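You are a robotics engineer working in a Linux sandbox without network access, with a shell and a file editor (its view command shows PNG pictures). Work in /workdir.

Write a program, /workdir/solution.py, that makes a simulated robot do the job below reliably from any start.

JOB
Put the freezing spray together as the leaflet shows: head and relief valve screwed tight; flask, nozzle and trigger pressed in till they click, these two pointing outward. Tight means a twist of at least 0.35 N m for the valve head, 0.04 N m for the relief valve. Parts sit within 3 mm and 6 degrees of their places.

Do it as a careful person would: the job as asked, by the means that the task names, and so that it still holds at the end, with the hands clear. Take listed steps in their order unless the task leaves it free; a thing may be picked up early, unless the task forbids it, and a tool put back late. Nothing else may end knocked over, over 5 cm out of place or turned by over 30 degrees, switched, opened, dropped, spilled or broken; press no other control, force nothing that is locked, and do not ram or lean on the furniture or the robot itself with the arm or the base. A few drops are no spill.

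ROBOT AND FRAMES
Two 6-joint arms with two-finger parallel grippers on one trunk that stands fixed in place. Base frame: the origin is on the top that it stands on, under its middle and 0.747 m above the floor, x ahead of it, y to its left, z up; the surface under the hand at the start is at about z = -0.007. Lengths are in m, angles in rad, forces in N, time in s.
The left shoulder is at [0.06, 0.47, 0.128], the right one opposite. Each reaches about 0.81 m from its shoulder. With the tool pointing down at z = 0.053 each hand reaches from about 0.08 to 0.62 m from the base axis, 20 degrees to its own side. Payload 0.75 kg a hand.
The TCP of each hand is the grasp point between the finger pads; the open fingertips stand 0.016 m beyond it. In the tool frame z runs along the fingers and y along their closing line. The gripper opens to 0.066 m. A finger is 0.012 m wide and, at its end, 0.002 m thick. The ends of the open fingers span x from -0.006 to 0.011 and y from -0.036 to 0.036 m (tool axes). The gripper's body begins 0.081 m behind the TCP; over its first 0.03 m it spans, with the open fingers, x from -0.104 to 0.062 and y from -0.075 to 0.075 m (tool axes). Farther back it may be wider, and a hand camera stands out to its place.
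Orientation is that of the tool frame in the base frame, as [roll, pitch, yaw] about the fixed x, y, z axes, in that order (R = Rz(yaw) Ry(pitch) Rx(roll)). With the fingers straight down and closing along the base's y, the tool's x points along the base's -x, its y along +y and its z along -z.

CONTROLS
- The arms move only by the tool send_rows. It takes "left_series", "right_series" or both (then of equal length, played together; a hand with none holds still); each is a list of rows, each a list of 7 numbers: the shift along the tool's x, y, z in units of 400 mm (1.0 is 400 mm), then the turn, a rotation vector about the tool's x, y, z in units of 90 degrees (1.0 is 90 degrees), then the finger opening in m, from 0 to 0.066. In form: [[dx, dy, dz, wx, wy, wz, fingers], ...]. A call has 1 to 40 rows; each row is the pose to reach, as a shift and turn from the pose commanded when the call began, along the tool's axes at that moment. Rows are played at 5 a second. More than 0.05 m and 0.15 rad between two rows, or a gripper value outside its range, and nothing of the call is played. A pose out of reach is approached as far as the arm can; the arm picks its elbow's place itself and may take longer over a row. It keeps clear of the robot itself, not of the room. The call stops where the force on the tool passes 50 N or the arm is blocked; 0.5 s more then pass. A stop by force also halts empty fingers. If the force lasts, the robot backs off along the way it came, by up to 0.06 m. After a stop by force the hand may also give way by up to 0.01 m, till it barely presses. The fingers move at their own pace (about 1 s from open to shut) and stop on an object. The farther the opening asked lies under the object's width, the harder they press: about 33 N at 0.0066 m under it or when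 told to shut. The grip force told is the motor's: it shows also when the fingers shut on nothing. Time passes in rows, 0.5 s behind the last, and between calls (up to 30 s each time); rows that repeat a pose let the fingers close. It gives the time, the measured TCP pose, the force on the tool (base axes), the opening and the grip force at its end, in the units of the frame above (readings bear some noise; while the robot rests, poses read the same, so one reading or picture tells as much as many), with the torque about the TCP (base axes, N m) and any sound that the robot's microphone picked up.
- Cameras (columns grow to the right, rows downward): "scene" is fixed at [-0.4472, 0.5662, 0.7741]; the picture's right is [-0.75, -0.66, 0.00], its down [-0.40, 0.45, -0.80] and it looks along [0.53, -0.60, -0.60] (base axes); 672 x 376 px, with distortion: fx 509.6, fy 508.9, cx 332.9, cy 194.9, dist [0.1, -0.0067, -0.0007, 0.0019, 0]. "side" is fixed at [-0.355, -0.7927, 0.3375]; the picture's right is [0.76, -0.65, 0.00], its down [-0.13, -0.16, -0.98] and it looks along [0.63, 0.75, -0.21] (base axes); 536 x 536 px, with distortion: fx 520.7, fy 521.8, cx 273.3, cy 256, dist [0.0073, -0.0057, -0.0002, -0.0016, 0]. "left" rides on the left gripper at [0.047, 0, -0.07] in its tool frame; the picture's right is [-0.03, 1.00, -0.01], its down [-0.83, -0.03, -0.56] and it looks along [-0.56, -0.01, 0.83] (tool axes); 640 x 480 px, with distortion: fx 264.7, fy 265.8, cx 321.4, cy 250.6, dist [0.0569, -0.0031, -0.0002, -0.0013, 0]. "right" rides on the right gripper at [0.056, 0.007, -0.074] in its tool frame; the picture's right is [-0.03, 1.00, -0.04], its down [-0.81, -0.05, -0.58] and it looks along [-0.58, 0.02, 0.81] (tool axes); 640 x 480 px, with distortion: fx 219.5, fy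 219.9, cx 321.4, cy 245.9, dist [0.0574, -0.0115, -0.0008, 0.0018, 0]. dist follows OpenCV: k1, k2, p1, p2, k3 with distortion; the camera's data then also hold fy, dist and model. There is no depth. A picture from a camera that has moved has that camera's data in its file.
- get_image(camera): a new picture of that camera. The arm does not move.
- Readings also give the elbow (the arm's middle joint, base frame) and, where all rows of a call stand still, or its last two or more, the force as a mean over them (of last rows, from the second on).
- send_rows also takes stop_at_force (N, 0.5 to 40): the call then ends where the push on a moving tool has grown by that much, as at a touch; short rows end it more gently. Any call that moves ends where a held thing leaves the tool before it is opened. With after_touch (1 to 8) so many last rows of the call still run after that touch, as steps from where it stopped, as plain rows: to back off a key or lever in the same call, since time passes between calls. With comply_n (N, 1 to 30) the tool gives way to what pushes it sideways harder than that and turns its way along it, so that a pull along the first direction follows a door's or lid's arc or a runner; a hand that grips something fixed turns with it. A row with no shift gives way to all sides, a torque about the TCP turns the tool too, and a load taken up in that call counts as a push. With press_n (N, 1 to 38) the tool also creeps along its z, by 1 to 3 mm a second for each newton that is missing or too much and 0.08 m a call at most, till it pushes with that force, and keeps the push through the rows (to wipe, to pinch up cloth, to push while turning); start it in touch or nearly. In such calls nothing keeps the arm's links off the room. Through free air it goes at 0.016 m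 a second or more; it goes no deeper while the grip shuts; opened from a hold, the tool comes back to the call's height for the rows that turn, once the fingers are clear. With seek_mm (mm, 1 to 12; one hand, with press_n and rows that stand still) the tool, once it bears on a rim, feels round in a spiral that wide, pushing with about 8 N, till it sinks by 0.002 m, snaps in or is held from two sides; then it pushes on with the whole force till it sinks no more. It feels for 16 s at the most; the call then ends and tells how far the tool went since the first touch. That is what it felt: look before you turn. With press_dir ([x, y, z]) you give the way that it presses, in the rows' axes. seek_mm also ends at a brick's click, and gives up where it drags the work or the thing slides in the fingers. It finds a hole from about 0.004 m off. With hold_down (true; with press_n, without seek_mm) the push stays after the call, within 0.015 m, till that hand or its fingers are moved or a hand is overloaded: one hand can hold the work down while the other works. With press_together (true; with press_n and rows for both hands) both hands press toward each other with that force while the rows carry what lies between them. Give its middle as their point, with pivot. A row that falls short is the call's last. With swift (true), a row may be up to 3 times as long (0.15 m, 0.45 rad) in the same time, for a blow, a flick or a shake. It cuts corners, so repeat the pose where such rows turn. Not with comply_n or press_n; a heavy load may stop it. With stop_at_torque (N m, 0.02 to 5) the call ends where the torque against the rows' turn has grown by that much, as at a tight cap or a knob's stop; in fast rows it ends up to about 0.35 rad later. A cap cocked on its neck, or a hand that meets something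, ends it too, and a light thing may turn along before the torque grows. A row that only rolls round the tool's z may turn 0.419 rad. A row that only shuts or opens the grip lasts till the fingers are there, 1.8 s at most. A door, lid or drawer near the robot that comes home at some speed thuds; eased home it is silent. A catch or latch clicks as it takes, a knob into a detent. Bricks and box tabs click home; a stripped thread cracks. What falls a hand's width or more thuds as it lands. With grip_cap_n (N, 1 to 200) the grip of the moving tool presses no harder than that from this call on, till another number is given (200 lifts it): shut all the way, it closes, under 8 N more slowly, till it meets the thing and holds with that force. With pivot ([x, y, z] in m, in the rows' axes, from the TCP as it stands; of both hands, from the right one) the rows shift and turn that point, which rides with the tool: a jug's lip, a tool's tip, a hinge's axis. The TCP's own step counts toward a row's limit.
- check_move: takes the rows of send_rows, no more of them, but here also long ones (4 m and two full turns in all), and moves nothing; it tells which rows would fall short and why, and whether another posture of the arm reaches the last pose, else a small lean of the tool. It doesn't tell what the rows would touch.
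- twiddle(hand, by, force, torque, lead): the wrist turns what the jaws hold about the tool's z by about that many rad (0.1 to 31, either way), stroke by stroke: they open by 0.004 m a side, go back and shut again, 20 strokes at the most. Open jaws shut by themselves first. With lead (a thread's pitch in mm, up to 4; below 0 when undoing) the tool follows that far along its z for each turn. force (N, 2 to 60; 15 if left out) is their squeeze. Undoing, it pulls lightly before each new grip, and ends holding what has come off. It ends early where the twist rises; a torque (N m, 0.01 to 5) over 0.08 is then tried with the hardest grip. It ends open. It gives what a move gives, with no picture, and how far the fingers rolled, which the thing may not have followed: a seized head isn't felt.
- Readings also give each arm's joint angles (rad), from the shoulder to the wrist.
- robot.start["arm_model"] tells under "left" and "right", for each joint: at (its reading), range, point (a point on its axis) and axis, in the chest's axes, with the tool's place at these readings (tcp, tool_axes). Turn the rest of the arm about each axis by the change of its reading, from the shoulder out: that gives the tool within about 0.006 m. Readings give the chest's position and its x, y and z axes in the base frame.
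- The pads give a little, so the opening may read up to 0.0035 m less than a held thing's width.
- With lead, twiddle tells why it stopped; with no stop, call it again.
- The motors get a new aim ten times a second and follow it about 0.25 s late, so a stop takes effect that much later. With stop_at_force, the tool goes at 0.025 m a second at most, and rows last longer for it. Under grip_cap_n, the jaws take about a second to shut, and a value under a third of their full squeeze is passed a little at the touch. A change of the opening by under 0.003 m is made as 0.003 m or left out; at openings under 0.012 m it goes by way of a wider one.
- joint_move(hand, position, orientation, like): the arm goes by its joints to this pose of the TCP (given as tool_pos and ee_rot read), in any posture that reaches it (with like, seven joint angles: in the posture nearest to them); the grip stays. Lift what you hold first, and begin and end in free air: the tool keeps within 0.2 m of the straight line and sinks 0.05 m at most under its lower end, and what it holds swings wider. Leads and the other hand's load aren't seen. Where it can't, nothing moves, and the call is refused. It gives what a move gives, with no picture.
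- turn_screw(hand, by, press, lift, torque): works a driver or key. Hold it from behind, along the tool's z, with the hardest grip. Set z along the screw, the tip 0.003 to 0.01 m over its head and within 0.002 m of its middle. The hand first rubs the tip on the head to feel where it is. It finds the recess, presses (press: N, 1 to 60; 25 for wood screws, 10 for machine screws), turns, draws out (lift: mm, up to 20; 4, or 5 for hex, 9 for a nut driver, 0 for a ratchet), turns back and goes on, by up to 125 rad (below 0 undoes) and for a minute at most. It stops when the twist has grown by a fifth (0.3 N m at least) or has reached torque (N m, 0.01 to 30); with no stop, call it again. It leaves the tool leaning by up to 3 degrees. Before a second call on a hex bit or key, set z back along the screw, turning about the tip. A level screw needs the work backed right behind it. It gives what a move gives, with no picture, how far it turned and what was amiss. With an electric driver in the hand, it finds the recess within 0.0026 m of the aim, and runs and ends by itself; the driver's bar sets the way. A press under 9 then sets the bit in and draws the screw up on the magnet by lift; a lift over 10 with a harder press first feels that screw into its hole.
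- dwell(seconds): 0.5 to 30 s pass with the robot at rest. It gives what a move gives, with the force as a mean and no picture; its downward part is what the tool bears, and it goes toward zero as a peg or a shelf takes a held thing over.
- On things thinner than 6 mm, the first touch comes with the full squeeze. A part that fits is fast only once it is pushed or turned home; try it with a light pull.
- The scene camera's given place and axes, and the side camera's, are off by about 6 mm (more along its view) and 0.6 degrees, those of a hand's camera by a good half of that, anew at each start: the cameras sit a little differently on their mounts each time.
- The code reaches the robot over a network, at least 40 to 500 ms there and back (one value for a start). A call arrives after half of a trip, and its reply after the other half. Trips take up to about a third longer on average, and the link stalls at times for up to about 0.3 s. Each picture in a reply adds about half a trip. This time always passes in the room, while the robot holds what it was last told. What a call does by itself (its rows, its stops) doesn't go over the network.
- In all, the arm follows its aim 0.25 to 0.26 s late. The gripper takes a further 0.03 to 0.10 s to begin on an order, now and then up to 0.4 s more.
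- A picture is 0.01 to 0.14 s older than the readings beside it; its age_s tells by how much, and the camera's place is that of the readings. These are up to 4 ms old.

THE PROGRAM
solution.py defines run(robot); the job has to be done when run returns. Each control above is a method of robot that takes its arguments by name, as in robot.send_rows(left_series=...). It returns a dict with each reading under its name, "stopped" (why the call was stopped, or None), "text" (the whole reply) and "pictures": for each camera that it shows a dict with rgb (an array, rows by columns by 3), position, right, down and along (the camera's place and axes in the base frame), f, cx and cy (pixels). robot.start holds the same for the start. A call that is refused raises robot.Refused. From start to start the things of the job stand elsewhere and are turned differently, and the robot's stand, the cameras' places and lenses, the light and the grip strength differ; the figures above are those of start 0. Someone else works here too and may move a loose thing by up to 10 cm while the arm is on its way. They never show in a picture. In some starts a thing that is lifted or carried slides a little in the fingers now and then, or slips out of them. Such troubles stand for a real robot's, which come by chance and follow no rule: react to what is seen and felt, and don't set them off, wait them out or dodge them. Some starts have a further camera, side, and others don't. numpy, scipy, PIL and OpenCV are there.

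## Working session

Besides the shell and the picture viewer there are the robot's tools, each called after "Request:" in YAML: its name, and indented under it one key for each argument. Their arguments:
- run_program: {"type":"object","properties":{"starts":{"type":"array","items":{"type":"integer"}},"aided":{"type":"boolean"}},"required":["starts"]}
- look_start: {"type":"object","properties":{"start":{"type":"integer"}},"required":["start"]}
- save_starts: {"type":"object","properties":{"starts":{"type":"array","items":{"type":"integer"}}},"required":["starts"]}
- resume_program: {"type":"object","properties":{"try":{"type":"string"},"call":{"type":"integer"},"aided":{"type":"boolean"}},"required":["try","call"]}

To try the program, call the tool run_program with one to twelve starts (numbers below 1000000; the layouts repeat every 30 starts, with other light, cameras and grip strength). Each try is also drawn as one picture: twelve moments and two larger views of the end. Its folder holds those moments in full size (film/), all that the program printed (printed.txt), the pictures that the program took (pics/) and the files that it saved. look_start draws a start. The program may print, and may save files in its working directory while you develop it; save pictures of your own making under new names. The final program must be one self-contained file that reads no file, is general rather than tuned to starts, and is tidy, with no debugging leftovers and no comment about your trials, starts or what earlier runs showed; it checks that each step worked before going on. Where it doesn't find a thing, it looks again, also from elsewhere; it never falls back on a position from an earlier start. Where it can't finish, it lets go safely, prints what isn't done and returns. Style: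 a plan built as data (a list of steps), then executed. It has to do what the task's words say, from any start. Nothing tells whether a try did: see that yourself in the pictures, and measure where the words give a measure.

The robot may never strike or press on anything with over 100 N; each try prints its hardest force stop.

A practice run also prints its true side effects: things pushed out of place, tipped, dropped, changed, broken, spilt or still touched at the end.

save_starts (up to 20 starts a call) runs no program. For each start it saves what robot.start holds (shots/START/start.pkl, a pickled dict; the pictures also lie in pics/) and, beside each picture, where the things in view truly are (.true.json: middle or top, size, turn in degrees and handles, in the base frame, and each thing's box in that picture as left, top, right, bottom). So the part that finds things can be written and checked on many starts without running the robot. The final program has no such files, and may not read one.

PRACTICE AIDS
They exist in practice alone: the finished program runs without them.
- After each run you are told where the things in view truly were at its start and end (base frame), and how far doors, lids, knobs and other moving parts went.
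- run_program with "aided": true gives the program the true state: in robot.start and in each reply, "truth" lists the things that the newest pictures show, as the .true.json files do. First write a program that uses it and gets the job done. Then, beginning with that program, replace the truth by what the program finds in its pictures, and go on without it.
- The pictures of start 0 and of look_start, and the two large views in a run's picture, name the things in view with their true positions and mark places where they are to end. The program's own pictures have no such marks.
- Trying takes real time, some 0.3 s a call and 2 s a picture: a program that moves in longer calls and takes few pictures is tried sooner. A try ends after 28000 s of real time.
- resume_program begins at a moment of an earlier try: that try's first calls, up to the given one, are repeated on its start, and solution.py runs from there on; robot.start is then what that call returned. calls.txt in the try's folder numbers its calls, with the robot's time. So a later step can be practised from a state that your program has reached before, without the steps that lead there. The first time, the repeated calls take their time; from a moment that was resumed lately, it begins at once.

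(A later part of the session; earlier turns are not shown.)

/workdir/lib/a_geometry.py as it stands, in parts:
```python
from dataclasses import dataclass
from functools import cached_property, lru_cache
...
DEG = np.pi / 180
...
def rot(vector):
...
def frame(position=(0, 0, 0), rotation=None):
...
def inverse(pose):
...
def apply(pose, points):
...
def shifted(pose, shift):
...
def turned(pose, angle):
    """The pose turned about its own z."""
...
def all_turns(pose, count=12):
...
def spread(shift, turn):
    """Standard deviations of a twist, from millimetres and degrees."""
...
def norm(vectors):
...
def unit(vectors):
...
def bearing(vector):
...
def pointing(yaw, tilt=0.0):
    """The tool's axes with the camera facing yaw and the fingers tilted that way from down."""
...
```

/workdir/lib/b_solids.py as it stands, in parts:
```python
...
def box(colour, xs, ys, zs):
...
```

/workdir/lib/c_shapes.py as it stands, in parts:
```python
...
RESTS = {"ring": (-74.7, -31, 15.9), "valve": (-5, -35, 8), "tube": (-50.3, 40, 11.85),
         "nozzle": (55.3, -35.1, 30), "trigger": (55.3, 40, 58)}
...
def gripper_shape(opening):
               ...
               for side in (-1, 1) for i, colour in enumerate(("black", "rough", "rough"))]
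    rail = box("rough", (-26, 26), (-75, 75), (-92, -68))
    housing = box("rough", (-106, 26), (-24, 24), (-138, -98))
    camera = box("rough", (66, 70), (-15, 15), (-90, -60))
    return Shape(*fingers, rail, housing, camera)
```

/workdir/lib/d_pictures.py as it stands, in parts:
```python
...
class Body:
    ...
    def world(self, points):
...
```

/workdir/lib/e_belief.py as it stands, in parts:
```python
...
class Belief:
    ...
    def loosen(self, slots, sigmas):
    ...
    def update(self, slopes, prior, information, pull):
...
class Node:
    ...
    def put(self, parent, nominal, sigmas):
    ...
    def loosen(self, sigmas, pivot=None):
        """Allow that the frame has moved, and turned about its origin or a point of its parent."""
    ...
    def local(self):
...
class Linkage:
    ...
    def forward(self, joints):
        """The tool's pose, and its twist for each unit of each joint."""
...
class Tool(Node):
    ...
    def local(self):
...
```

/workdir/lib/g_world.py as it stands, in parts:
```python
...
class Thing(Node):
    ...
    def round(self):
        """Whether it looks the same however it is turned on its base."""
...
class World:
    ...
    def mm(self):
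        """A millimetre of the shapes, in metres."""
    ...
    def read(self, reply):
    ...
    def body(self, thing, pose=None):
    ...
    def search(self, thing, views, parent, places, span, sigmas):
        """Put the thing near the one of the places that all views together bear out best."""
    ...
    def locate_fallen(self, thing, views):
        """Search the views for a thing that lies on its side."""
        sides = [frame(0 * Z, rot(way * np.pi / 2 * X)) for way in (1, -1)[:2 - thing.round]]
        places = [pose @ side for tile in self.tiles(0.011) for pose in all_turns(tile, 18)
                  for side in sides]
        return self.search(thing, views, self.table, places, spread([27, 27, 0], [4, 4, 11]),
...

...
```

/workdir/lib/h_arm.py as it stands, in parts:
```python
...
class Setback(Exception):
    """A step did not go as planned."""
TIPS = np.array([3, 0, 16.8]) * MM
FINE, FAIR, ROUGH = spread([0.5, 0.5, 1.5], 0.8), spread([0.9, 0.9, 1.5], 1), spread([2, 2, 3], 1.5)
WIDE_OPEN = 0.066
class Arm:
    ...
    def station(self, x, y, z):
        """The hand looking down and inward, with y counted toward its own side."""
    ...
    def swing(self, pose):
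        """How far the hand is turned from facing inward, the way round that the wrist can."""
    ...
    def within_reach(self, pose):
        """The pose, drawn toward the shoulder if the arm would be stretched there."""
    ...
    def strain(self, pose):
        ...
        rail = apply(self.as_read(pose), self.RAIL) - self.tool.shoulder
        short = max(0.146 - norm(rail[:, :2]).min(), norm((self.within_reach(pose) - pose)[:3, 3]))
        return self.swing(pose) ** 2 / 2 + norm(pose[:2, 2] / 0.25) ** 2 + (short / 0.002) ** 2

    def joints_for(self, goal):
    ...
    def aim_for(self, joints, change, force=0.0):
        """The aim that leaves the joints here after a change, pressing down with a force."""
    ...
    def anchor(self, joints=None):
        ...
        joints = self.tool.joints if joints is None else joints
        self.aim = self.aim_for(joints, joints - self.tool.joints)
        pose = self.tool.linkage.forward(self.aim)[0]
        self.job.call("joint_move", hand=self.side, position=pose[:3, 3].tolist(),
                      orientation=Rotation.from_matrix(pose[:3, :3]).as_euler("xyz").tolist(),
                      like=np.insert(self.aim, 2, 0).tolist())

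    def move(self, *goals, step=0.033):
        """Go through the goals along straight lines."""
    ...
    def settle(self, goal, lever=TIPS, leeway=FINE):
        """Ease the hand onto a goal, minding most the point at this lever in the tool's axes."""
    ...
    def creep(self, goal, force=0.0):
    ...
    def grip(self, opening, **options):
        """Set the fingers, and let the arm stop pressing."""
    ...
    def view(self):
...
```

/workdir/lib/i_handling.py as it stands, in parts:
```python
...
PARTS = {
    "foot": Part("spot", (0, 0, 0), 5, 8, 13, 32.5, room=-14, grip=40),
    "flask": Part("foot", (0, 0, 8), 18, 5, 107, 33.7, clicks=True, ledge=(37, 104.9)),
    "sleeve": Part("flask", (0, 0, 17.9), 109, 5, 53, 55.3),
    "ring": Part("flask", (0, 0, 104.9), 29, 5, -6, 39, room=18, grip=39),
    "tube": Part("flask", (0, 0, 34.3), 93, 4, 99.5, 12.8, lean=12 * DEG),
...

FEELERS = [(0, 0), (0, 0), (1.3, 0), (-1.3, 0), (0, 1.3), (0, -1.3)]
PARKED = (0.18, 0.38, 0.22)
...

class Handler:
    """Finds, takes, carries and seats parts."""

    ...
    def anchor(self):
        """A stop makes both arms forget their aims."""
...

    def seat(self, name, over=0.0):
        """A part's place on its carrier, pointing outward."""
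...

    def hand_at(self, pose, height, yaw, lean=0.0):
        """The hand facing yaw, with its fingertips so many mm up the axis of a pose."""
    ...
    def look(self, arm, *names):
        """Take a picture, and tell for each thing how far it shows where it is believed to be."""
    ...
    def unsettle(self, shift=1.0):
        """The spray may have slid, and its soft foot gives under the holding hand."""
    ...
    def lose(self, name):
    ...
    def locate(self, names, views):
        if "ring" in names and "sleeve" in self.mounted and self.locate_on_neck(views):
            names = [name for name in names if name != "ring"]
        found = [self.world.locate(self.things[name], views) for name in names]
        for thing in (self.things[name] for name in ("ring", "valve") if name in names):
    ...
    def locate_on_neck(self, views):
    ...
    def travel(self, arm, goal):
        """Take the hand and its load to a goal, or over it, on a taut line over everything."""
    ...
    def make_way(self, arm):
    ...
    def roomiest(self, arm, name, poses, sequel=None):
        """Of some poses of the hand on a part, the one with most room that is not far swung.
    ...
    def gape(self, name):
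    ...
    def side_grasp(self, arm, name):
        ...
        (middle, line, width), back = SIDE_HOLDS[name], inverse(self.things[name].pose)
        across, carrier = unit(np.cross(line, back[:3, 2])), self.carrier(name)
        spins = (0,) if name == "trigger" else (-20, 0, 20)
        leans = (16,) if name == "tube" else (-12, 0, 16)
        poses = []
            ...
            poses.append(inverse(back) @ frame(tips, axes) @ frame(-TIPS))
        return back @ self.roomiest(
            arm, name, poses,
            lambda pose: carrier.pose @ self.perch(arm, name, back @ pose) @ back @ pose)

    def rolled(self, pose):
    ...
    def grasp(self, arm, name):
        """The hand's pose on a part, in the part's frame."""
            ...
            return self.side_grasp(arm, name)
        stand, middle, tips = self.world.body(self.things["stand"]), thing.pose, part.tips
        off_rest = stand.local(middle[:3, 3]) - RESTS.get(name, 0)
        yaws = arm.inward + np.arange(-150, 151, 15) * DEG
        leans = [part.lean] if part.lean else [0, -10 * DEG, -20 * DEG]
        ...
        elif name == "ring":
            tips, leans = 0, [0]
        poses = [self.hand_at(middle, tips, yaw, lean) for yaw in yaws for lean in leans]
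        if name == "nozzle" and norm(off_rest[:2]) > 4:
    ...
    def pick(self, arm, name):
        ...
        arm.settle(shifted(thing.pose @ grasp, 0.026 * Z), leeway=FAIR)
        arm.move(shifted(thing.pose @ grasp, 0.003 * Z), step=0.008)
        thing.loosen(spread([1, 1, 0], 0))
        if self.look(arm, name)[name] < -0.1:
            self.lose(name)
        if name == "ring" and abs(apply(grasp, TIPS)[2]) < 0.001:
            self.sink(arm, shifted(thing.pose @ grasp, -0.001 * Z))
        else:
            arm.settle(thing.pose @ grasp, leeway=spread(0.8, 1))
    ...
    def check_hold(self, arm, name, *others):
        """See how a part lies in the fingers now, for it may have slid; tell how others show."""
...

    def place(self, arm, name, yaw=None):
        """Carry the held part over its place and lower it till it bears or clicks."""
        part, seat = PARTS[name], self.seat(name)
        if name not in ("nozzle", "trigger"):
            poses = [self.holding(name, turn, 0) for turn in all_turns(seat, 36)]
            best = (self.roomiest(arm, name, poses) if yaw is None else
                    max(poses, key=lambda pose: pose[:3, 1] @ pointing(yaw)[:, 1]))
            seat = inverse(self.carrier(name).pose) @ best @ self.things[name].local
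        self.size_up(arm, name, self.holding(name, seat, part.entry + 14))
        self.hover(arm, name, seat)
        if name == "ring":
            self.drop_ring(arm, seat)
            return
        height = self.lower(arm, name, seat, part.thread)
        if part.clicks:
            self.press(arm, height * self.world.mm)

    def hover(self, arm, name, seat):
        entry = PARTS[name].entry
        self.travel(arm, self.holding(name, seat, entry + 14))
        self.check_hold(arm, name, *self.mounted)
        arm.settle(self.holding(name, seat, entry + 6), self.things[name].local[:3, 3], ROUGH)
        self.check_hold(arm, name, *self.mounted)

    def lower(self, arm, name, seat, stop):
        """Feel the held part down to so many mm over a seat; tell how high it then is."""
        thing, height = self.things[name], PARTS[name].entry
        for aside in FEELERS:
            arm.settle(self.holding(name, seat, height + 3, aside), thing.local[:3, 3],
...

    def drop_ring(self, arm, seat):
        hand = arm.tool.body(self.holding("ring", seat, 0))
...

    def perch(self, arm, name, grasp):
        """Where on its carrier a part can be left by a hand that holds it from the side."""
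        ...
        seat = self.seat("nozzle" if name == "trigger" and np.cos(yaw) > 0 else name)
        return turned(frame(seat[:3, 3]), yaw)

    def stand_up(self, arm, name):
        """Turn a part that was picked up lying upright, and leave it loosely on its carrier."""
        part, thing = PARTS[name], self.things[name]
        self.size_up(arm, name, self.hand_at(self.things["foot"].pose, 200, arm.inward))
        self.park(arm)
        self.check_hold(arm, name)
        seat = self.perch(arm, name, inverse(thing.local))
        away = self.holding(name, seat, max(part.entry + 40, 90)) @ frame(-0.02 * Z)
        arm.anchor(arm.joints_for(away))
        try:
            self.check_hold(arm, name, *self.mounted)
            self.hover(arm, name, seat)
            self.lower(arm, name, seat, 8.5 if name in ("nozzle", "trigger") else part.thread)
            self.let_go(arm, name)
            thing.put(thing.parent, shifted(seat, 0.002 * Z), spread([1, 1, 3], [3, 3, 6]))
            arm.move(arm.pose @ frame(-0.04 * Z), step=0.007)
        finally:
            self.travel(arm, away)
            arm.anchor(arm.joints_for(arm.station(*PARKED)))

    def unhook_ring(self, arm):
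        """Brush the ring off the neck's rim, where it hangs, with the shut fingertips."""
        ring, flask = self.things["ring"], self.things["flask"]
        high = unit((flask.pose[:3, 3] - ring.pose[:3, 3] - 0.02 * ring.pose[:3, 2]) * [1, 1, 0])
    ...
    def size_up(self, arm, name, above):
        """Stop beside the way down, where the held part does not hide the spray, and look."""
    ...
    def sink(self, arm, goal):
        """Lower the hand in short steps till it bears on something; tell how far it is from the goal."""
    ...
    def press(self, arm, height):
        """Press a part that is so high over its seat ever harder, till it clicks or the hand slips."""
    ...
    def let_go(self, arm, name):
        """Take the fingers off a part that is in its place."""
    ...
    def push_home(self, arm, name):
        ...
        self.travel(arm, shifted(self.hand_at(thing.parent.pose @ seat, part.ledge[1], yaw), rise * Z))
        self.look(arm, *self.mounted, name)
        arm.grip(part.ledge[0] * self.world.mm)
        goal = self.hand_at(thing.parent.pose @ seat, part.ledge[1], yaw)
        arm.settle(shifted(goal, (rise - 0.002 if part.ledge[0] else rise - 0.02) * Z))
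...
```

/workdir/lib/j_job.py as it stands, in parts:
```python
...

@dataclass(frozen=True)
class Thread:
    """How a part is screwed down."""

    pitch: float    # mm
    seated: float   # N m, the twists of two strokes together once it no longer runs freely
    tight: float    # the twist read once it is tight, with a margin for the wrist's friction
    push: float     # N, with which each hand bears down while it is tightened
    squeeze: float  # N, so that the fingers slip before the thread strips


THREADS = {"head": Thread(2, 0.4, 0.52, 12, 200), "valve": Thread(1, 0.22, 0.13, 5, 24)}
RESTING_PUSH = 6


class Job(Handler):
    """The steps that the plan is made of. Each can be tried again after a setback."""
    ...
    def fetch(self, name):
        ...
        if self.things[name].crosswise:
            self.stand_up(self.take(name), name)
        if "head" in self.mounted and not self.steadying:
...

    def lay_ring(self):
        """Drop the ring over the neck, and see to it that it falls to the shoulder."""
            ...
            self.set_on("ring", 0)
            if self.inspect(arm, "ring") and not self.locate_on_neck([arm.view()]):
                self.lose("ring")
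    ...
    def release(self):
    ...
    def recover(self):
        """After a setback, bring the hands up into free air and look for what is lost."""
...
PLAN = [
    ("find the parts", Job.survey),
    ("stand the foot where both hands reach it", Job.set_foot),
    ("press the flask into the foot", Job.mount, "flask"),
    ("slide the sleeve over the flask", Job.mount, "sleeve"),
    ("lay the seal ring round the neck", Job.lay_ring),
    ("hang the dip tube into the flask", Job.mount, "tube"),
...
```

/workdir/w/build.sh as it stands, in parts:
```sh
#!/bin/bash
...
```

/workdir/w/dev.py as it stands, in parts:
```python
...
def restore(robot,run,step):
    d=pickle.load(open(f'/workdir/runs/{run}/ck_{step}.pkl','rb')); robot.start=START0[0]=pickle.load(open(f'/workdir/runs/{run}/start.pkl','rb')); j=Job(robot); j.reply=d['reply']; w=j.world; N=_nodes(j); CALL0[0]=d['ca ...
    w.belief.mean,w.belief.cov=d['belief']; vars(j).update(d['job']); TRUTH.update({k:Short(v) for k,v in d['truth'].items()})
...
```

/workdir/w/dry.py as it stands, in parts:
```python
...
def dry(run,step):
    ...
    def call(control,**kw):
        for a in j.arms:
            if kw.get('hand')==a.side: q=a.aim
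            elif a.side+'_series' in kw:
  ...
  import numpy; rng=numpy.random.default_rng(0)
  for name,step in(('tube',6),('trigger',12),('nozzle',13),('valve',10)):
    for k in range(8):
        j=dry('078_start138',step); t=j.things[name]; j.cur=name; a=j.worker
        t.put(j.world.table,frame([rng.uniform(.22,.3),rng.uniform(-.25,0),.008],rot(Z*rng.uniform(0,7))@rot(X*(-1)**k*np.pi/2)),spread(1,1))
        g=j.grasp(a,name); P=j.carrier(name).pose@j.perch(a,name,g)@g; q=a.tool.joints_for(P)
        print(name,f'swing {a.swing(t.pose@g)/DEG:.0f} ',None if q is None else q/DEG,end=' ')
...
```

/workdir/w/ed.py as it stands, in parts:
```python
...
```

Request:
resume_program:
  try: "082_start0"
  call: 2

```text
start 0: the program crashed; ended at 2 s after 0 calls; force stops 0; side effects: none; picture: runs/083_start0/film.png
truly, at the start (base frame, m): spray foot middle [0.134, -0.01, 0.006], turned -97.0 degrees; insulating sleeve middle [0.205, 0.312, 0.031], turned -121.0 degrees; seal ring middle [0.104, -0.141, 0.011]; dip tube middle [0.171, -0.178, 0.057], turned -103.0 degrees; spray flask middle [0.213, 0.189, 0.056], turned -133.0 degrees; valve head middle [0.148, 0.131, 0.018], turned -88.0 degrees; relief valve middle [0.07, -0.227, 0.017], turned -145.0 degrees; spray nozzle middle [0.074, -0.296, 0.041], turned -100.0 degrees; spray trigger middle [0.15, -0.296, 0.037], turned 80.0 degrees; drying beads tub middle [0.449, -0.695, 0.038], turned -134.0 degrees; spray parts stand middle [0.123, -0.22, 0.045], turned -100.0 degrees
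truly, at the end (base frame, m): spray foot middle [0.134, -0.01, 0.006], turned -97.0 degrees; insulating sleeve middle [0.205, 0.312, 0.031], turned -121.0 degrees; seal ring middle [0.104, -0.141, 0.011]; dip tube middle [0.171, -0.178, 0.057], turned -103.0 degrees; spray flask middle [0.213, 0.189, 0.056], turned -133.0 degrees; valve head middle [0.148, 0.131, 0.018], turned -88.0 degrees; relief valve middle [0.07, -0.227, 0.017], turned -145.0 degrees; spray nozzle middle [0.074, -0.296, 0.041], turned -100.0 degrees; spray trigger middle [0.15, -0.296, 0.037], turned 80.0 degrees; drying beads tub middle [0.449, -0.695, 0.038], turned -134.0 degrees; spray parts stand middle [0.123, -0.22, 0.045], turned -100.0 degrees
Traceback (most recent call last):
  File "solution.py", line 2170, in run
    j=Job(robot); j.anchor(); a=j.arms[1]
  File "solution.py", line 1787, in __init__
    super().__init__(robot)
    ~~~~~~~~~~~~~~~~^^^^^^^
  File "solution.py", line 1253, in __init__
    self.world = World(robot.start)
                 ~~~~~^^^^^^^^^^^^^
  File "solution.py", line 840, in __init__
    self.cameras = {side: Camera(belief, tool, start["pictures"][side])
                                               ~~~~~~~~~~~~~~~~~^^^^^^
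KeyError: 'left'
```

Request:
run_program:
  starts: [0]
  aided: true

```text
start 0: the program ran to its end; ended at 97 s after 30 calls; force stops 0; side effects: none; picture: runs/084_start0/film.png
truly, at the start (base frame, m): spray foot middle [0.134, -0.01, 0.006], turned -97.0 degrees; insulating sleeve middle [0.205, 0.312, 0.031], turned -121.0 degrees; seal ring middle [0.104, -0.141, 0.011]; dip tube middle [0.171, -0.178, 0.057], turned -103.0 degrees; spray flask middle [0.213, 0.189, 0.056], turned -133.0 degrees; valve head middle [0.148, 0.131, 0.018], turned -88.0 degrees; relief valve middle [0.07, -0.227, 0.017], turned -145.0 degrees; spray nozzle middle [0.074, -0.296, 0.041], turned -100.0 degrees; spray trigger middle [0.15, -0.296, 0.037], turned 80.0 degrees; drying beads tub middle [0.449, -0.695, 0.038], turned -134.0 degrees; spray parts stand middle [0.123, -0.22, 0.045], turned -100.0 degrees
truly, at the end (base frame, m): spray foot middle [0.134, -0.01, 0.006], turned -97.0 degrees; insulating sleeve middle [0.205, 0.312, 0.031], turned -121.0 degrees; seal ring middle [0.104, -0.141, 0.011]; dip tube middle [0.171, -0.178, 0.057], turned -103.0 degrees; spray flask middle [0.213, 0.189, 0.056], turned -133.0 degrees; valve head middle [0.148, 0.131, 0.018], turned -88.0 degrees; relief valve middle [0.07, -0.227, 0.017], turned -145.0 degrees; spray nozzle middle [0.074, -0.296, 0.041], turned -100.0 degrees; spray trigger middle [0.15, -0.296, 0.037], turned 80.0 degrees; spray parts stand middle [0.123, -0.22, 0.045], turned -100.0 degrees; leaflet middle [0.443, 0.026, 0.123], turned -84.0 degrees
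(0.18, 0.38, 0.22) [ 75.  -6. 132. -36. -41. 116.] [ 0.104 -0.011  0.253] ok back
(0.18, 0.38, 0.22) [ 85.  -6. 132. -36. -41. 116.] [ 0.023 -0.01   0.253] ok back
(0.18, 0.38, 0.22) [ 75.  -6. 132. -36. -41. -64.] [ 0.103 -0.011  0.253] ok back
(0.18, 0.38, 0.22) [  75.    4.  122.  -36.  -41. -154.] [0.117 0.04  0.244] ok back
(0.16, 0.16, 0.28) [ 75.  -6. 132. -36. -41. 116.] [ 0.104 -0.011  0.253] ok back
(0.16, 0.16, 0.28) [ 85.  -6. 132. -36. -41. 116.] [ 0.023 -0.01   0.253] ok back
(0.16, 0.16, 0.28) [ 75.  -6. 132. -36. -41. -64.] [ 0.103 -0.011  0.253] ok back
(0.16, 0.16, 0.28) [  75.    4.  122.  -36.  -41. -154.] [0.117 0.04  0.244] ok back
(0.22, 0.25, 0.28) [ 75.  -6. 132. -36. -41. 116.] [ 0.104 -0.011  0.253] ok back
(0.22, 0.25, 0.28) [ 85.  -6. 132. -36. -41. 116.] [ 0.023 -0.01   0.253] ok back
(0.22, 0.25, 0.28) [ 75.  -6. 132. -36. -41. -64.] [ 0.103 -0.011  0.253] ok back
(0.22, 0.25, 0.28) [  75.    4.  122.  -36.  -41. -154.] [0.117 0.04  0.244] ok back
```

```bash
cd /workdir && export OMP_NUM_THREADS=1 OPENBLAS_NUM_THREADS=1; cat > /tmp/e4.py <<'E'
exec(open('/workdir/w/ed.py').read())
p='lib/h_arm.py'
ed(p,'''        self.aim = self.aim_for(joints, joints - self.tool.joints)
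        pose = self.tool.linkage.forward(self.aim)[0]
''','''        aim = self.aim_for(joints, joints - self.tool.joints)
        pose = self.tool.linkage.forward(aim)[0]
''','''                      like=np.insert(self.aim, 2, 0).tolist())
''','''                      like=np.insert(aim, 2, 0).tolist())
        self.aim = aim
''','''        short = max(0.146 - norm(rail[:, :2]).min(), norm((self.within_reach(pose) - pose)[:3, 3]))
        return self.swing(pose) ** 2 / 2 + norm(pose[:2, 2] / 0.25) ** 2 + (short / 0.002) ** 2
''','''        cramped = (0.146 - norm(rail[:, :2]).min()) / 0.002
        stretched = (norm(apply(pose, -0.24 * Z) - self.tool.shoulder) - 0.57) / 0.006
        return (self.swing(pose) ** 2 / 2 + norm(pose[:2, 2] / 0.25) ** 2
                + max(cramped, stretched, 0) ** 2)
''')
ed('lib/c_shapes.py','''    rail = box("rough", (-26, 26), (-75, 75), (-92, -68))
    housing = box("rough", (-106, 26), (-24, 24), (-138, -98))
''','''    rail = [box("rough", xs, (-75, 75), (-92, -68)) for xs in ((-26, 0), (0, 26))]
    housing = [box("rough", (-106, 26), ys, (-138, -98)) for ys in ((-24, 0), (0, 24))]
''','rail, housing, camera)','*rail, *housing, camera)')
ed('lib/g_world.py','''for way in (1, -1)[:2 - thing.round]]
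''','''for way in (1, -1)[:2 - thing.round]]
        sides += [frame(-0.008 * Z, rot(30 * DEG * Y))] * (thing.name == "nozzle")  # on hub and tip
''')
p='lib/i_handling.py'
ed(p,'''FEELERS =''','''# How far beside its rest a part only balances on an edge of the stand, in mm.
BALANCING = {"tube": (14, 45), "nozzle": (4, 22), "trigger": (11, 25)}
FEELERS =''','''class Handler:''','''@dataclass(frozen=True)
class Berth:
    """A place to lower a part into: on what, where on that, and by which things it is seen."""

    carrier: Node
    local: np.ndarray
    marks: list

    @property
    def pose(self):
        return self.carrier.pose @ self.local


class Handler:''',
'''        if "ring" in names and "sleeve" in self.mounted and self.locate_on_neck(views):
            names = [name for name in names if name != "ring"]
''','''        names = [name for name in names if not self.locate_on_carrier(name, views)]
''','''        spins = (0,) if name == "trigger" else (-20, 0, 20)
''','''        spins = (0,) if width < 10 else (-20, 0, 20)
''','''        across, carrier = unit(np.cross(line, back[:3, 2])), self.carrier(name)
''','''        across = unit(np.cross(line, back[:3, 2]))
''','''        return back @ self.roomiest(
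            arm, name, poses,
            lambda pose: carrier.pose @ self.perch(arm, name, back @ pose) @ back @ pose)
''','''        return back @ self.roomiest(
            arm, name, poses, lambda pose: self.perch(arm, name, back @ pose).pose @ back @ pose)
''','''            tips, leans = 0, [0]
''','''            tips, leans = 0, [0, 12 * DEG]
''','''        stand, middle, tips = self.world.body(self.things["stand"]), thing.pose, part.tips
        off_rest = stand.local(middle[:3, 3]) - RESTS.get(name, 0)
''','''        stand, middle, tips = self.things["stand"], thing.pose, part.tips
        off_rest = self.off_rest(name)
''','''    def seat(self, name, over=0.0):''','''    def off_rest(self, name):
        """How far a part lies from its rest, in mm along the stand's axes."""
        stand = self.world.body(self.things["stand"])
        return stand.local(self.things[name].pose[:3, 3]) - RESTS.get(name, 0)

    def seat(self, name, over=0.0):''',
'''        arm.move(shifted(thing.pose @ grasp, 0.003 * Z), step=0.008)
''','''        by_touch = thing.crosswise or name == "ring" and abs(apply(grasp, TIPS)[2]) < 0.001
        arm.move(shifted(thing.pose @ grasp, (0.007 if by_touch else 0.003) * Z), step=0.008)
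''','''        if name == "ring" and abs(apply(grasp, TIPS)[2]) < 0.001:
            self.sink(arm, shifted(thing.pose @ grasp, -0.001 * Z))
''','''        if by_touch:
            self.sink(arm, shifted(thing.pose @ grasp, (0.002 if thing.crosswise else -0.001) * Z))
''','''        self.look(arm, *self.mounted, name)
        arm.grip(part.ledge[0] * self.world.mm)
''','''        thing.loosen(spread(0, [0, 0, 0 if thing.round else 5]))
        if self.look(arm, *self.mounted, name)[name] < -0.2:
            self.lose(name)
        arm.grip(part.ledge[0] * self.world.mm)
''')
meth(p,'locate_on_neck','''
    def locate_on_carrier(self, name, views):
        """Search for a part over its place, where it may have been left or have caught."""
        if name == "stand" or PARTS[name].on not in self.mounted:
            return False
        thing, carrier = self.things[name], self.carrier(name)
        span = spread([5, 5, 7], [15, 15, 0 if thing.round else 16])
        seats = product({name, "nozzle"} if name == "trigger" else {name},
                        np.arange(0, min(PARTS[name].entry, 25), 10))
        places = [pose for seat in seats
                  for pose in all_turns(carrier.pose @ self.seat(*seat), 1 if thing.round else 12)]
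        return self.world.search(thing, views, carrier, places, span, span / 2)
''')
meth(p,'holding','''
    def holding(self, name, berth, over, aside=(0, 0)):
        """The hand's pose that has the part in it so many mm over a berth."""
        place = shifted(berth.local, np.r_[aside, over] * self.world.mm)
        return berth.carrier.pose @ place @ inverse(self.things[name].local)

    def best_turn(self, arm, name, berth, yaw=None):
        """A berth turned to suit the hand, or to have it face a yaw, if the part may be turned."""
        if name in ("nozzle", "trigger"):
            return berth
        held = self.things[name].local
        poses = [pose @ inverse(held) for pose in all_turns(berth.pose, 36)]
        best = (self.roomiest(arm, name, poses) if yaw is None else
                max(poses, key=lambda pose: pose[:3, 1] @ pointing(yaw)[:, 1]))
        return replace(berth, local=inverse(berth.carrier.pose) @ best @ held)
''')
meth(p,'place','''
    def place(self, arm, name, yaw=None):
        """Carry the held part over its place and lower it till it bears or clicks."""
        part = PARTS[name]
        berth = Berth(self.carrier(name), self.seat(name), self.mounted)
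        berth = self.best_turn(arm, name, berth, yaw)
        self.size_up(arm, name, self.holding(name, berth, part.entry + 14))
        self.hover(arm, name, berth)
        if name == "ring":
            self.drop_ring(arm, berth)
            return
        height = self.lower(arm, name, berth, part.thread)
        if part.clicks:
            self.press(arm, height * self.world.mm)

    def put_on_rest(self, arm, name):
        thing, stand, table = self.things[name], self.things["stand"], self.world.table
        berth = Berth(stand, frame(np.multiply(RESTS[name], self.world.mm)), ["stand"])
        berth = self.best_turn(arm, name, berth)
        stand.loosen(spread([1, 1, 0], [0, 0, 0.5]))
        self.hover(arm, name, berth)
        self.lower(arm, name, berth, 3)
        arm.grip(self.gape(name))
        thing.put(table, inverse(table.pose) @ berth.pose, spread([2, 2, 1], [3, 3, 5]))
        arm.move(shifted(arm.pose, 0.035 * Z), step=0.008)
        if self.look(arm, name)[name] < 0:
            self.lose(name)
''')
meth(p,'hover','''
    def hover(self, arm, name, berth):
        entry = PARTS[name].entry
        self.travel(arm, self.holding(name, berth, entry + 14))
        self.check_hold(arm, name, *berth.marks)
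        arm.settle(self.holding(name, berth, entry + 6), self.things[name].local[:3, 3], ROUGH)
        self.check_hold(arm, name, *berth.marks)
''')
meth(p,'lower','''
    def lower(self, arm, name, berth, stop):
        """Feel the held part down to so many mm over a berth; tell how high it then is."""
        thing, height = self.things[name], PARTS[name].entry
        for aside in FEELERS:
            arm.settle(self.holding(name, berth, height + 3, aside), thing.local[:3, 3],
                       ROUGH if name == "foot" else FINE)
            height = stop + self.sink(arm, self.holding(name, berth, stop, aside)) / self.world.mm
            if thing.crosswise:  # held so, it tips in the fingers rather than stop the hand
                self.check_hold(arm, name, *berth.marks)
                height = (thing.pose - berth.pose)[2, 3] / self.world.mm - 1
            if self.clicked or height < PARTS[name].bears:
                return height
            arm.creep(shifted(arm.pose, 0.004 * Z))
            self.unsettle()
            self.check_hold(arm, name, *berth.marks)
        raise Setback(f"the {name} caught on its way in")
''')
s=open('/workdir/'+p).read(); i=s.index('    def drop_ring'); k=s.index('    def perch'); open('/workdir/'+p,'w').write(s[:i]+s[i:k].replace('seat','berth')+s[k:])
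ed(p,'''        return turned(frame(seat[:3, 3]), yaw)
''','''        return Berth(self.carrier(name), turned(frame(seat[:3, 3]), yaw), self.mounted)
''')
meth(p,'stand_up','''
    def stand_up(self, arm, name):
        """Turn a part that was picked up lying upright, and leave it loosely on its carrier."""
        part, thing, aloft = PARTS[name], self.things[name], arm.station(0.2, 0.3, 0.3)
        self.size_up(arm, name, self.hand_at(self.things["foot"].pose, 200, arm.inward))
        self.travel(arm, aloft)
        self.check_hold(arm, name)
        berth = self.perch(arm, name, inverse(thing.local))
        level = self.holding(name, berth, 0) @ frame(-0.04 * Z)
        level[2, 3] = 0.34
        arm.anchor(arm.joints_for(level))
        try:
            self.travel(arm, self.holding(name, berth, part.entry + 40) @ frame(-0.02 * Z))
            self.check_hold(arm, name, *berth.marks)
            self.hover(arm, name, berth)
            self.lower(arm, name, berth, 8.5 if name in ("nozzle", "trigger") else part.thread)
            self.let_go(arm, name)
            thing.put(thing.parent, shifted(berth.local, 0.002 * Z), spread([1, 1, 3], [3, 3, 6]))
            arm.move(arm.pose @ frame(-0.04 * Z), step=0.007)
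        finally:
            self.travel(arm, level)
            arm.anchor(arm.joints_for(aloft))
''')
p='lib/j_job.py'
meth(p,'take','''
    def handiest(self, name):
        """The arm that holds a part, or else the one that takes it most easily."""
        thing = self.things[name]
        usual = None if name == "foot" else self.worker if name in RESTS else self.holder

        def ease(arm):
            strain = arm.strain(thing.pose @ self.grasp(arm, name))
            return 25 * arm.sign * thing.pose[1, 3] + 5 * (arm is usual) - min(strain, 1000)

        return max([arm for arm in self.arms if thing.parent is arm.tool] or self.arms, key=ease)

    def take(self, name):
        arm = self.handiest(name)
        if arm is self.steadying:
            self.release()
        self.make_way(arm)
        if self.things[name].parent is not arm.tool:
            self.pick(arm, name)
        return arm
''')
ed(p,'''self.locate_on_neck([arm.view()])''','''self.locate_on_carrier("ring", [arm.view()])''',
'''    def lay_ring(self):''','''    def secure(self, name):
        """Put a part that only balances onto its rest, or taking the ring may shake it off."""
        parent, (low, high) = self.things[name].parent, BALANCING[name]
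        if isinstance(parent, Tool) or parent and low < norm(self.off_rest(name)[:2]) < high:
            self.put_on_rest(self.take(name), name)

    def lay_ring(self):''','''    ("lay the seal ring round''','''    ("make sure of the dip tube on the stand", Job.secure, "tube"),
    ("make sure of the nozzle on the stand", Job.secure, "nozzle"),
    ("make sure of the trigger on the stand", Job.secure, "trigger"),
    ("lay the seal ring round''')
ed('lib/a_geometry.py','from dataclasses import dataclass','from dataclasses import dataclass, replace')
E
python /tmp/e4.py; sed -n '/^def all_turns/,+4p;/^def turned/,+4p' lib/a_geometry.py; grep -n "_wrap(" w/dev.py | cut -c1-150; sed -n '/^def restore/,/^def /p;/^def resume/,+6p' w/dev.py | cut -c1-220
```

```text
def turned(pose, angle):
    """The pose turned about its own z."""
    return pose @ frame(rotation=rot(Z * angle))


def all_turns(pose, count=12):
    return [turned(pose, 2 * np.pi * i / count) for i in range(count)]


def twist_between(start, goal):
54:def _wrap(cls,name,before=None,after=None):
63:_wrap(World,'search',lambda *a:_q(1),lambda r,w,t,V,*a:(_q(0),say('search',t.name,len(V),r,t.pose[:3,3]*1000,f'{bearing(t.pose[:3,0])/DEG:.0f}',TRU
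64:_wrap(View,'__init__',after=lambda r,v,*a:setattr(v,'n',len(LOG)-1))
65:_wrap(Handler,'sink',after=lambda r,j,a,g:say('sink left',f'{r*1000:.1f}',j.clicked))
66:_wrap(Handler,'pick',after=lambda r,j,a,n:say('in hand',n,f'swing {a.swing(a.pose)/DEG:.0f}',(j.world.body(j.things[n],j.things[n].local).world(PAR
67:_wrap(Job,'turn',after=lambda r,j,n,a:say('turn',n,f'{a/DEG:.0f}: {r*100:.0f} hold {j.holder.reading("ft_force")[2]:.0f}',rel(n),TRUTH.get('spray f
68:_wrap(Handler,'inspect',after=lambda r,j,a,*N:say('seen',*[f"{n}{(j.things[n].local-j.seat(n))[:3,3]*1000}t{np.arccos(min(j.things[n].local[2,2],1)
84:_wrap(Handler,'look',after=_ringlog)
85:_wrap(Handler,'look',after=lambda r,j,a,*N:[say('yaw',f'{twist_between(j.seat(n),j.things[n].local)[5]/DEG:.1f}',rel(n)) for n in N[-1:] if n in('t
86:_wrap(Job,'ring_bulge',after=lambda r,j,s:say('bulge',f'{r:.2f}',rstate()))
87:_wrap(Handler,'stand_up',after=lambda r,j,a,n:say('stood',rel(n)))
def restore(robot,run,step):
    d=pickle.load(open(f'/workdir/runs/{run}/ck_{step}.pkl','rb')); robot.start=START0[0]=pickle.load(open(f'/workdir/runs/{run}/start.pkl','rb')); j=Job(robot); j.reply=d['reply']; w=j.world; N=_nodes(j); CALL0[0]=d['ca
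    w.belief.mean,w.belief.cov=d['belief']; vars(j).update(d['job']); TRUTH.update({k:Short(v) for k,v in d['truth'].items()})
    for x,(p,v) in zip(N[1:],d['nodes']): x.parent=N[p]; vars(x).update(v)
    for a,v in zip(j.arms,d['arms']): vars(a).update(v)
    for k,i in d['roles'].items(): setattr(j,k,[None,*j.arms][i])
    return j
def resume(robot,prefix):
def resume(robot,prefix):
    import glob
    J=lambda r:np.r_[r['left_joint angles'],r['right_joint angles']]
    p=min(glob.glob(f'/workdir/runs/{prefix}*/ck_*.pkl'),key=lambda p:norm(J(pickle.load(open(p,'rb'))['reply'])-J(robot.start)))
    say('resumed',p); return restore(robot,p.split('/')[-2],p.split('ck_')[-1][:-4])
_attempt=attempt; T0=time.time()
def attempt(job,action,*a):
```

```bash
cd /workdir && export OMP_NUM_THREADS=1 OPENBLAS_NUM_THREADS=1; cat > /tmp/e5.py <<'E'
exec(open('/workdir/w/ed.py').read())
meth('lib/j_job.py','secure','''
    def secure(self, name):
        """Put a part that only balances onto its rest, or taking the ring may shake it off."""
        thing, (low, high) = self.things[name], BALANCING[name]
        balancing = thing.parent and low < norm(self.off_rest(name)[:2]) < high
        if isinstance(thing.parent, Tool) or balancing and not thing.crosswise:
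            self.put_on_rest(self.take(name), name)
''')
E
python /tmp/e5.py; cat > w/x5.py <<'E'

def drop(j,n,lo,hi):
    """dev only: let a part fall, to practise the recovery"""
    arm=j.worker; t=j.things[n]; rng=np.random.default_rng(int(abs(j.robot.start['left_tool_pos'][0])*1e7+abs(j.robot.start['right_tool_pos'][2])*1e5))
    if not t.parent or t.crosswise or not lo<=rng.random()<hi: return
    try:
        j.pick(arm,n); arm.move(shifted(arm.pose,(.09 if n=='tube' else .02)*Z),step=.02)
        j.travel(arm,shifted(arm.pose,[rng.uniform(-.02,.06),rng.uniform(-.04,.04),0])); arm.grip(WIDE_OPEN)
    except Setback as s: say(n,s)
    t.parent=None; j.recover(); print('dropped',n,TRUTH[NAMES[n]]['tilt'])
def _ins(n,lo,hi): PLAN.insert([i for i,s in enumerate(PLAN) if s[-1]==n][-1],('drop',drop,n,lo,hi))
_ins('valve',0,.3); _ins('trigger',.3,.7); _ins('nozzle',.5,1)
E
cat >> w/dev.py <<'E'
_wrap(Handler,'put_on_rest',after=lambda r,j,a,n:say('rested',n,j.off_rest(n),TRUTH.get(NAMES[n])))
E
w/build.sh w/x5.py; sed -i "s/(('tube',6),/(('tube',6),/; s/range(8):/range(3):/; s/P=j.carrier(name).pose@j.perch(a,name,g)@g/P=j.perch(a,name,g).pose@g/" w/dry.py; timeout 500 python w/dry.py 2>&1 | cut -c1-200; cat > /tmp/d2.py <<'E'
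import sys; sys.path.insert(0,'/workdir/w')
import dry as D
for run,n in (('081_start171','tube'),('081_start157','trigger')):
    j=D.dry(run,4); j.cur=n; print(j.off_rest(n)); j.secure(n); print(j.off_rest(n),j.n)
E
python /tmp/d2.py 2>&1 | tail -5
```

```text
2384 solution.py
tube swing -164  [ 67.9   5.1 134.4 -48.7 -42.6  28.6] FAIL 12 ['fetch:95', 'f:58', 'stand_up:482', 'travel:214', 'move:120', 'send:93', 'call:12'] 
tube swing 6  [ 67.9   5.1 134.4 -48.7 -42.6  28.6] FAIL 13 ['fetch:95', 'f:58', 'stand_up:482', 'travel:214', 'move:120', 'send:93', 'call:12'] 
tube swing 38  [ 67.9   5.1 134.4 -48.7 -42.6  28.6] FAIL 14 ['fetch:95', 'f:58', 'stand_up:482', 'travel:214', 'move:117', 'joints_for:74'] the left arm does not reach
trigger swing -12  [  75.6    2.4  140.1  -36.4  -41.9 -146.2] FAIL 12 ['fetch:95', 'f:58', 'stand_up:482', 'travel:214', 'move:117', 'joints_for:74'] the right arm does not reach
trigger swing -54  [ 61.2   7.9 130.5 -57.9 -45.4  20.7] FAIL 12 ['fetch:95', 'f:58', 'stand_up:482', 'travel:214', 'move:120', 'send:93', 'call:12'] 
trigger swing 24  [ 74.6  12.1 143.1 -27.7 -67.9  22.8] FAIL 13 ['fetch:95', 'f:58', 'stand_up:482', 'travel:214', 'move:120', 'send:93', 'call:12'] 
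nozzle swing -79  [ 69.8   3.7 142.6 -34.9 -61.6 -73.4] FAIL 12 ['fetch:95', 'f:58', 'stand_up:482', 'travel:214', 'move:117', 'joints_for:74'] the right arm does not reach
nozzle swing -10  [ 58.6  10.3 132.2 -48.  -62.9 -65. ] FAIL 12 ['fetch:95', 'f:58', 'stand_up:482', 'travel:214', 'move:120', 'send:93', 'call:12'] 
nozzle swing -50  [ 69.8   3.7 142.6 -34.9 -61.6 -73.4] FAIL 12 ['fetch:95', 'f:58', 'stand_up:482', 'travel:214', 'move:117', 'joints_for:74'] the right arm does not reach
valve swing -99  [  67.6    0.9  133.5  -53.3  -39.6 -145.5] FAIL 13 ['fetch:95', 'f:58', 'stand_up:482', 'travel:214', 'move:117', 'joints_for:74'] the right arm does not reach
valve swing 54  [ 67.8   0.3 132.9 -54.3 -38.6  35.9] FAIL 14 ['fetch:95', 'f:58', 'stand_up:482', 'travel:214', 'move:120', 'send:93', 'call:12'] 
valve swing -56  [ 67.8   0.3 132.9 -54.3 -38.6  35.9] FAIL 13 ['fetch:95', 'f:58', 'stand_up:482', 'travel:214', 'move:120', 'send:93', 'call:12'] 
[-18.7  11.9  -1. ]
[ 0.  0. -0.] 47
[13.7 -2.5 -1.3]
[-0.  0.  0.] 32
```

```bash
cd /workdir && export OMP_NUM_THREADS=1 OPENBLAS_NUM_THREADS=1; cat > /tmp/d3.py <<'E'
import sys; sys.path.insert(0,'/workdir/w')
import dry as D
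j=D.dry('078_start138',12); globals().update({k:v for k,v in vars(D).items() if k[0]!='_'}); a=j.worker
for back in (0.02,0.05):
  for z in (.2,.24,.27,.3,.32,.34):
    c=np.array([.125,-.01,z]); yaw=bearing(c-a.tool.shoulder)-a.sign*18*DEG
    q=a.tool.joints_for(frame(c,pointing(yaw,90*DEG))@frame(-(back+.012)*Z)); print(back,z,None if q is None else (q/DEG).round())
E
python /tmp/d3.py 2>&1 | tail -12; sed -n 196,216p lib/i_handling.py
```

```text
0.02 0.2 [ 66.  -1. 140. -44. -58.  25.]
0.02 0.24 [ 66.  -7. 137. -48. -51.  33.]
0.02 0.27 [ 66. -11. 134. -53. -47.  40.]
0.02 0.3 [ 66. -14. 130. -59. -43.  48.]
0.02 0.32 [ 66. -16. 128. -63. -41.  54.]
0.02 0.34 [ 66. -17. 125. -68. -39.  60.]
0.05 0.2 [ 62.  -5. 145. -47. -60.  27.]
0.05 0.24 [ 62. -12. 141. -53. -54.  36.]
0.05 0.27 [ 62. -16. 138. -57. -49.  43.]
0.05 0.3 [ 62. -19. 135. -63. -46.  51.]
0.05 0.32 [ 62. -21. 132. -67. -44.  57.]
0.05 0.34 [ 62. -22. 129. -71. -42.  63.]
        relief = self.world.relief(arm.tool, load)
        bodies = [arm.tool.body(), arm.tool.body(opening=arm.fingers)]
        bodies += [self.world.body(load)] if load else []
        points = apply(inverse(start), np.vstack([b.world(b.shape.points) for b in bodies]))
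        swing = (arm.swing(goal) - arm.swing(start)) * np.r_[0, 0, 0, Z] * (start[2, 2] < -0.7)
        way, routes = twist_between(start, nudged(goal, -swing)), []
        for pace in (1, 3, 1 / 3):
            poses = [nudged(nudged(start, way * share), swing * share ** pace)
                     for share in np.linspace(0, 1, count + 1)]
            heights = [pose[2, 3] + max(relief.lack(apply(pose, points), 0.016).max() + 0.012, 0)
                       for pose in poses]
            routes.append((max(heights) + 0.02 * (pace != 1), poses, np.array(heights)))
        _, poses, heights = min(routes, key=lambda route: route[0])
        corners = sorted(ConvexHull([*enumerate(heights), (0, -1), (count, -1)]).vertices)[:-2]
        route = [shifted(poses[i], (np.interp(i, corners, heights[corners]) - poses[i][2, 3]) * Z)
                 for i in sorted({*corners, *range(0, count, 9)})]
        if route[0][2, 3] > start[2, 3] + 0.002:
            arm.move(route[0], step=0.012)
        arm.move(*route[1:])

    def make_way(self, arm):
```

```bash
cd /workdir && export OMP_NUM_THREADS=1 OPENBLAS_NUM_THREADS=1; sed -i "s/if kw.get('hand')==a.side: q=a.aim/if kw.get('hand')==a.side: q=np.delete(kw['like'],2)/" w/dry.py; timeout 500 python w/dry.py 2>&1 | cut -c1-160; w/build.sh w/x5.py; mkdir -p old/v085; cp lib/*.py old/v085/
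```

```text
tube swing -164  [ 67.9   5.1 134.4 -48.7 -42.6  28.6] ok 63
tube swing 6  [ 67.9   5.1 134.4 -48.7 -42.6  28.6] ok 65
tube swing 38  [ 67.9   5.1 134.4 -48.7 -42.6  28.6] ok 66
trigger swing -12  [  75.6    2.4  140.1  -36.4  -41.9 -146.2] ok 46
trigger swing -54  [ 61.2   7.9 130.5 -57.9 -45.4  20.7] ok 43
trigger swing 24  [ 74.6  12.1 143.1 -27.7 -67.9  22.8] ok 48
nozzle swing -79  [ 69.8   3.7 142.6 -34.9 -61.6 -73.4] ok 48
nozzle swing -10  [ 58.6  10.3 132.2 -48.  -62.9 -65. ] ok 55
nozzle swing -50  [ 69.8   3.7 142.6 -34.9 -61.6 -73.4] ok 48
valve swing -99  [  67.6    0.9  133.5  -53.3  -39.6 -145.5] ok 48
valve swing 54  [ 67.8   0.3 132.9 -54.3 -38.6  35.9] ok 50
valve swing -56  [ 67.8   0.3 132.9 -54.3 -38.6  35.9] ok 49
2384 solution.py
```

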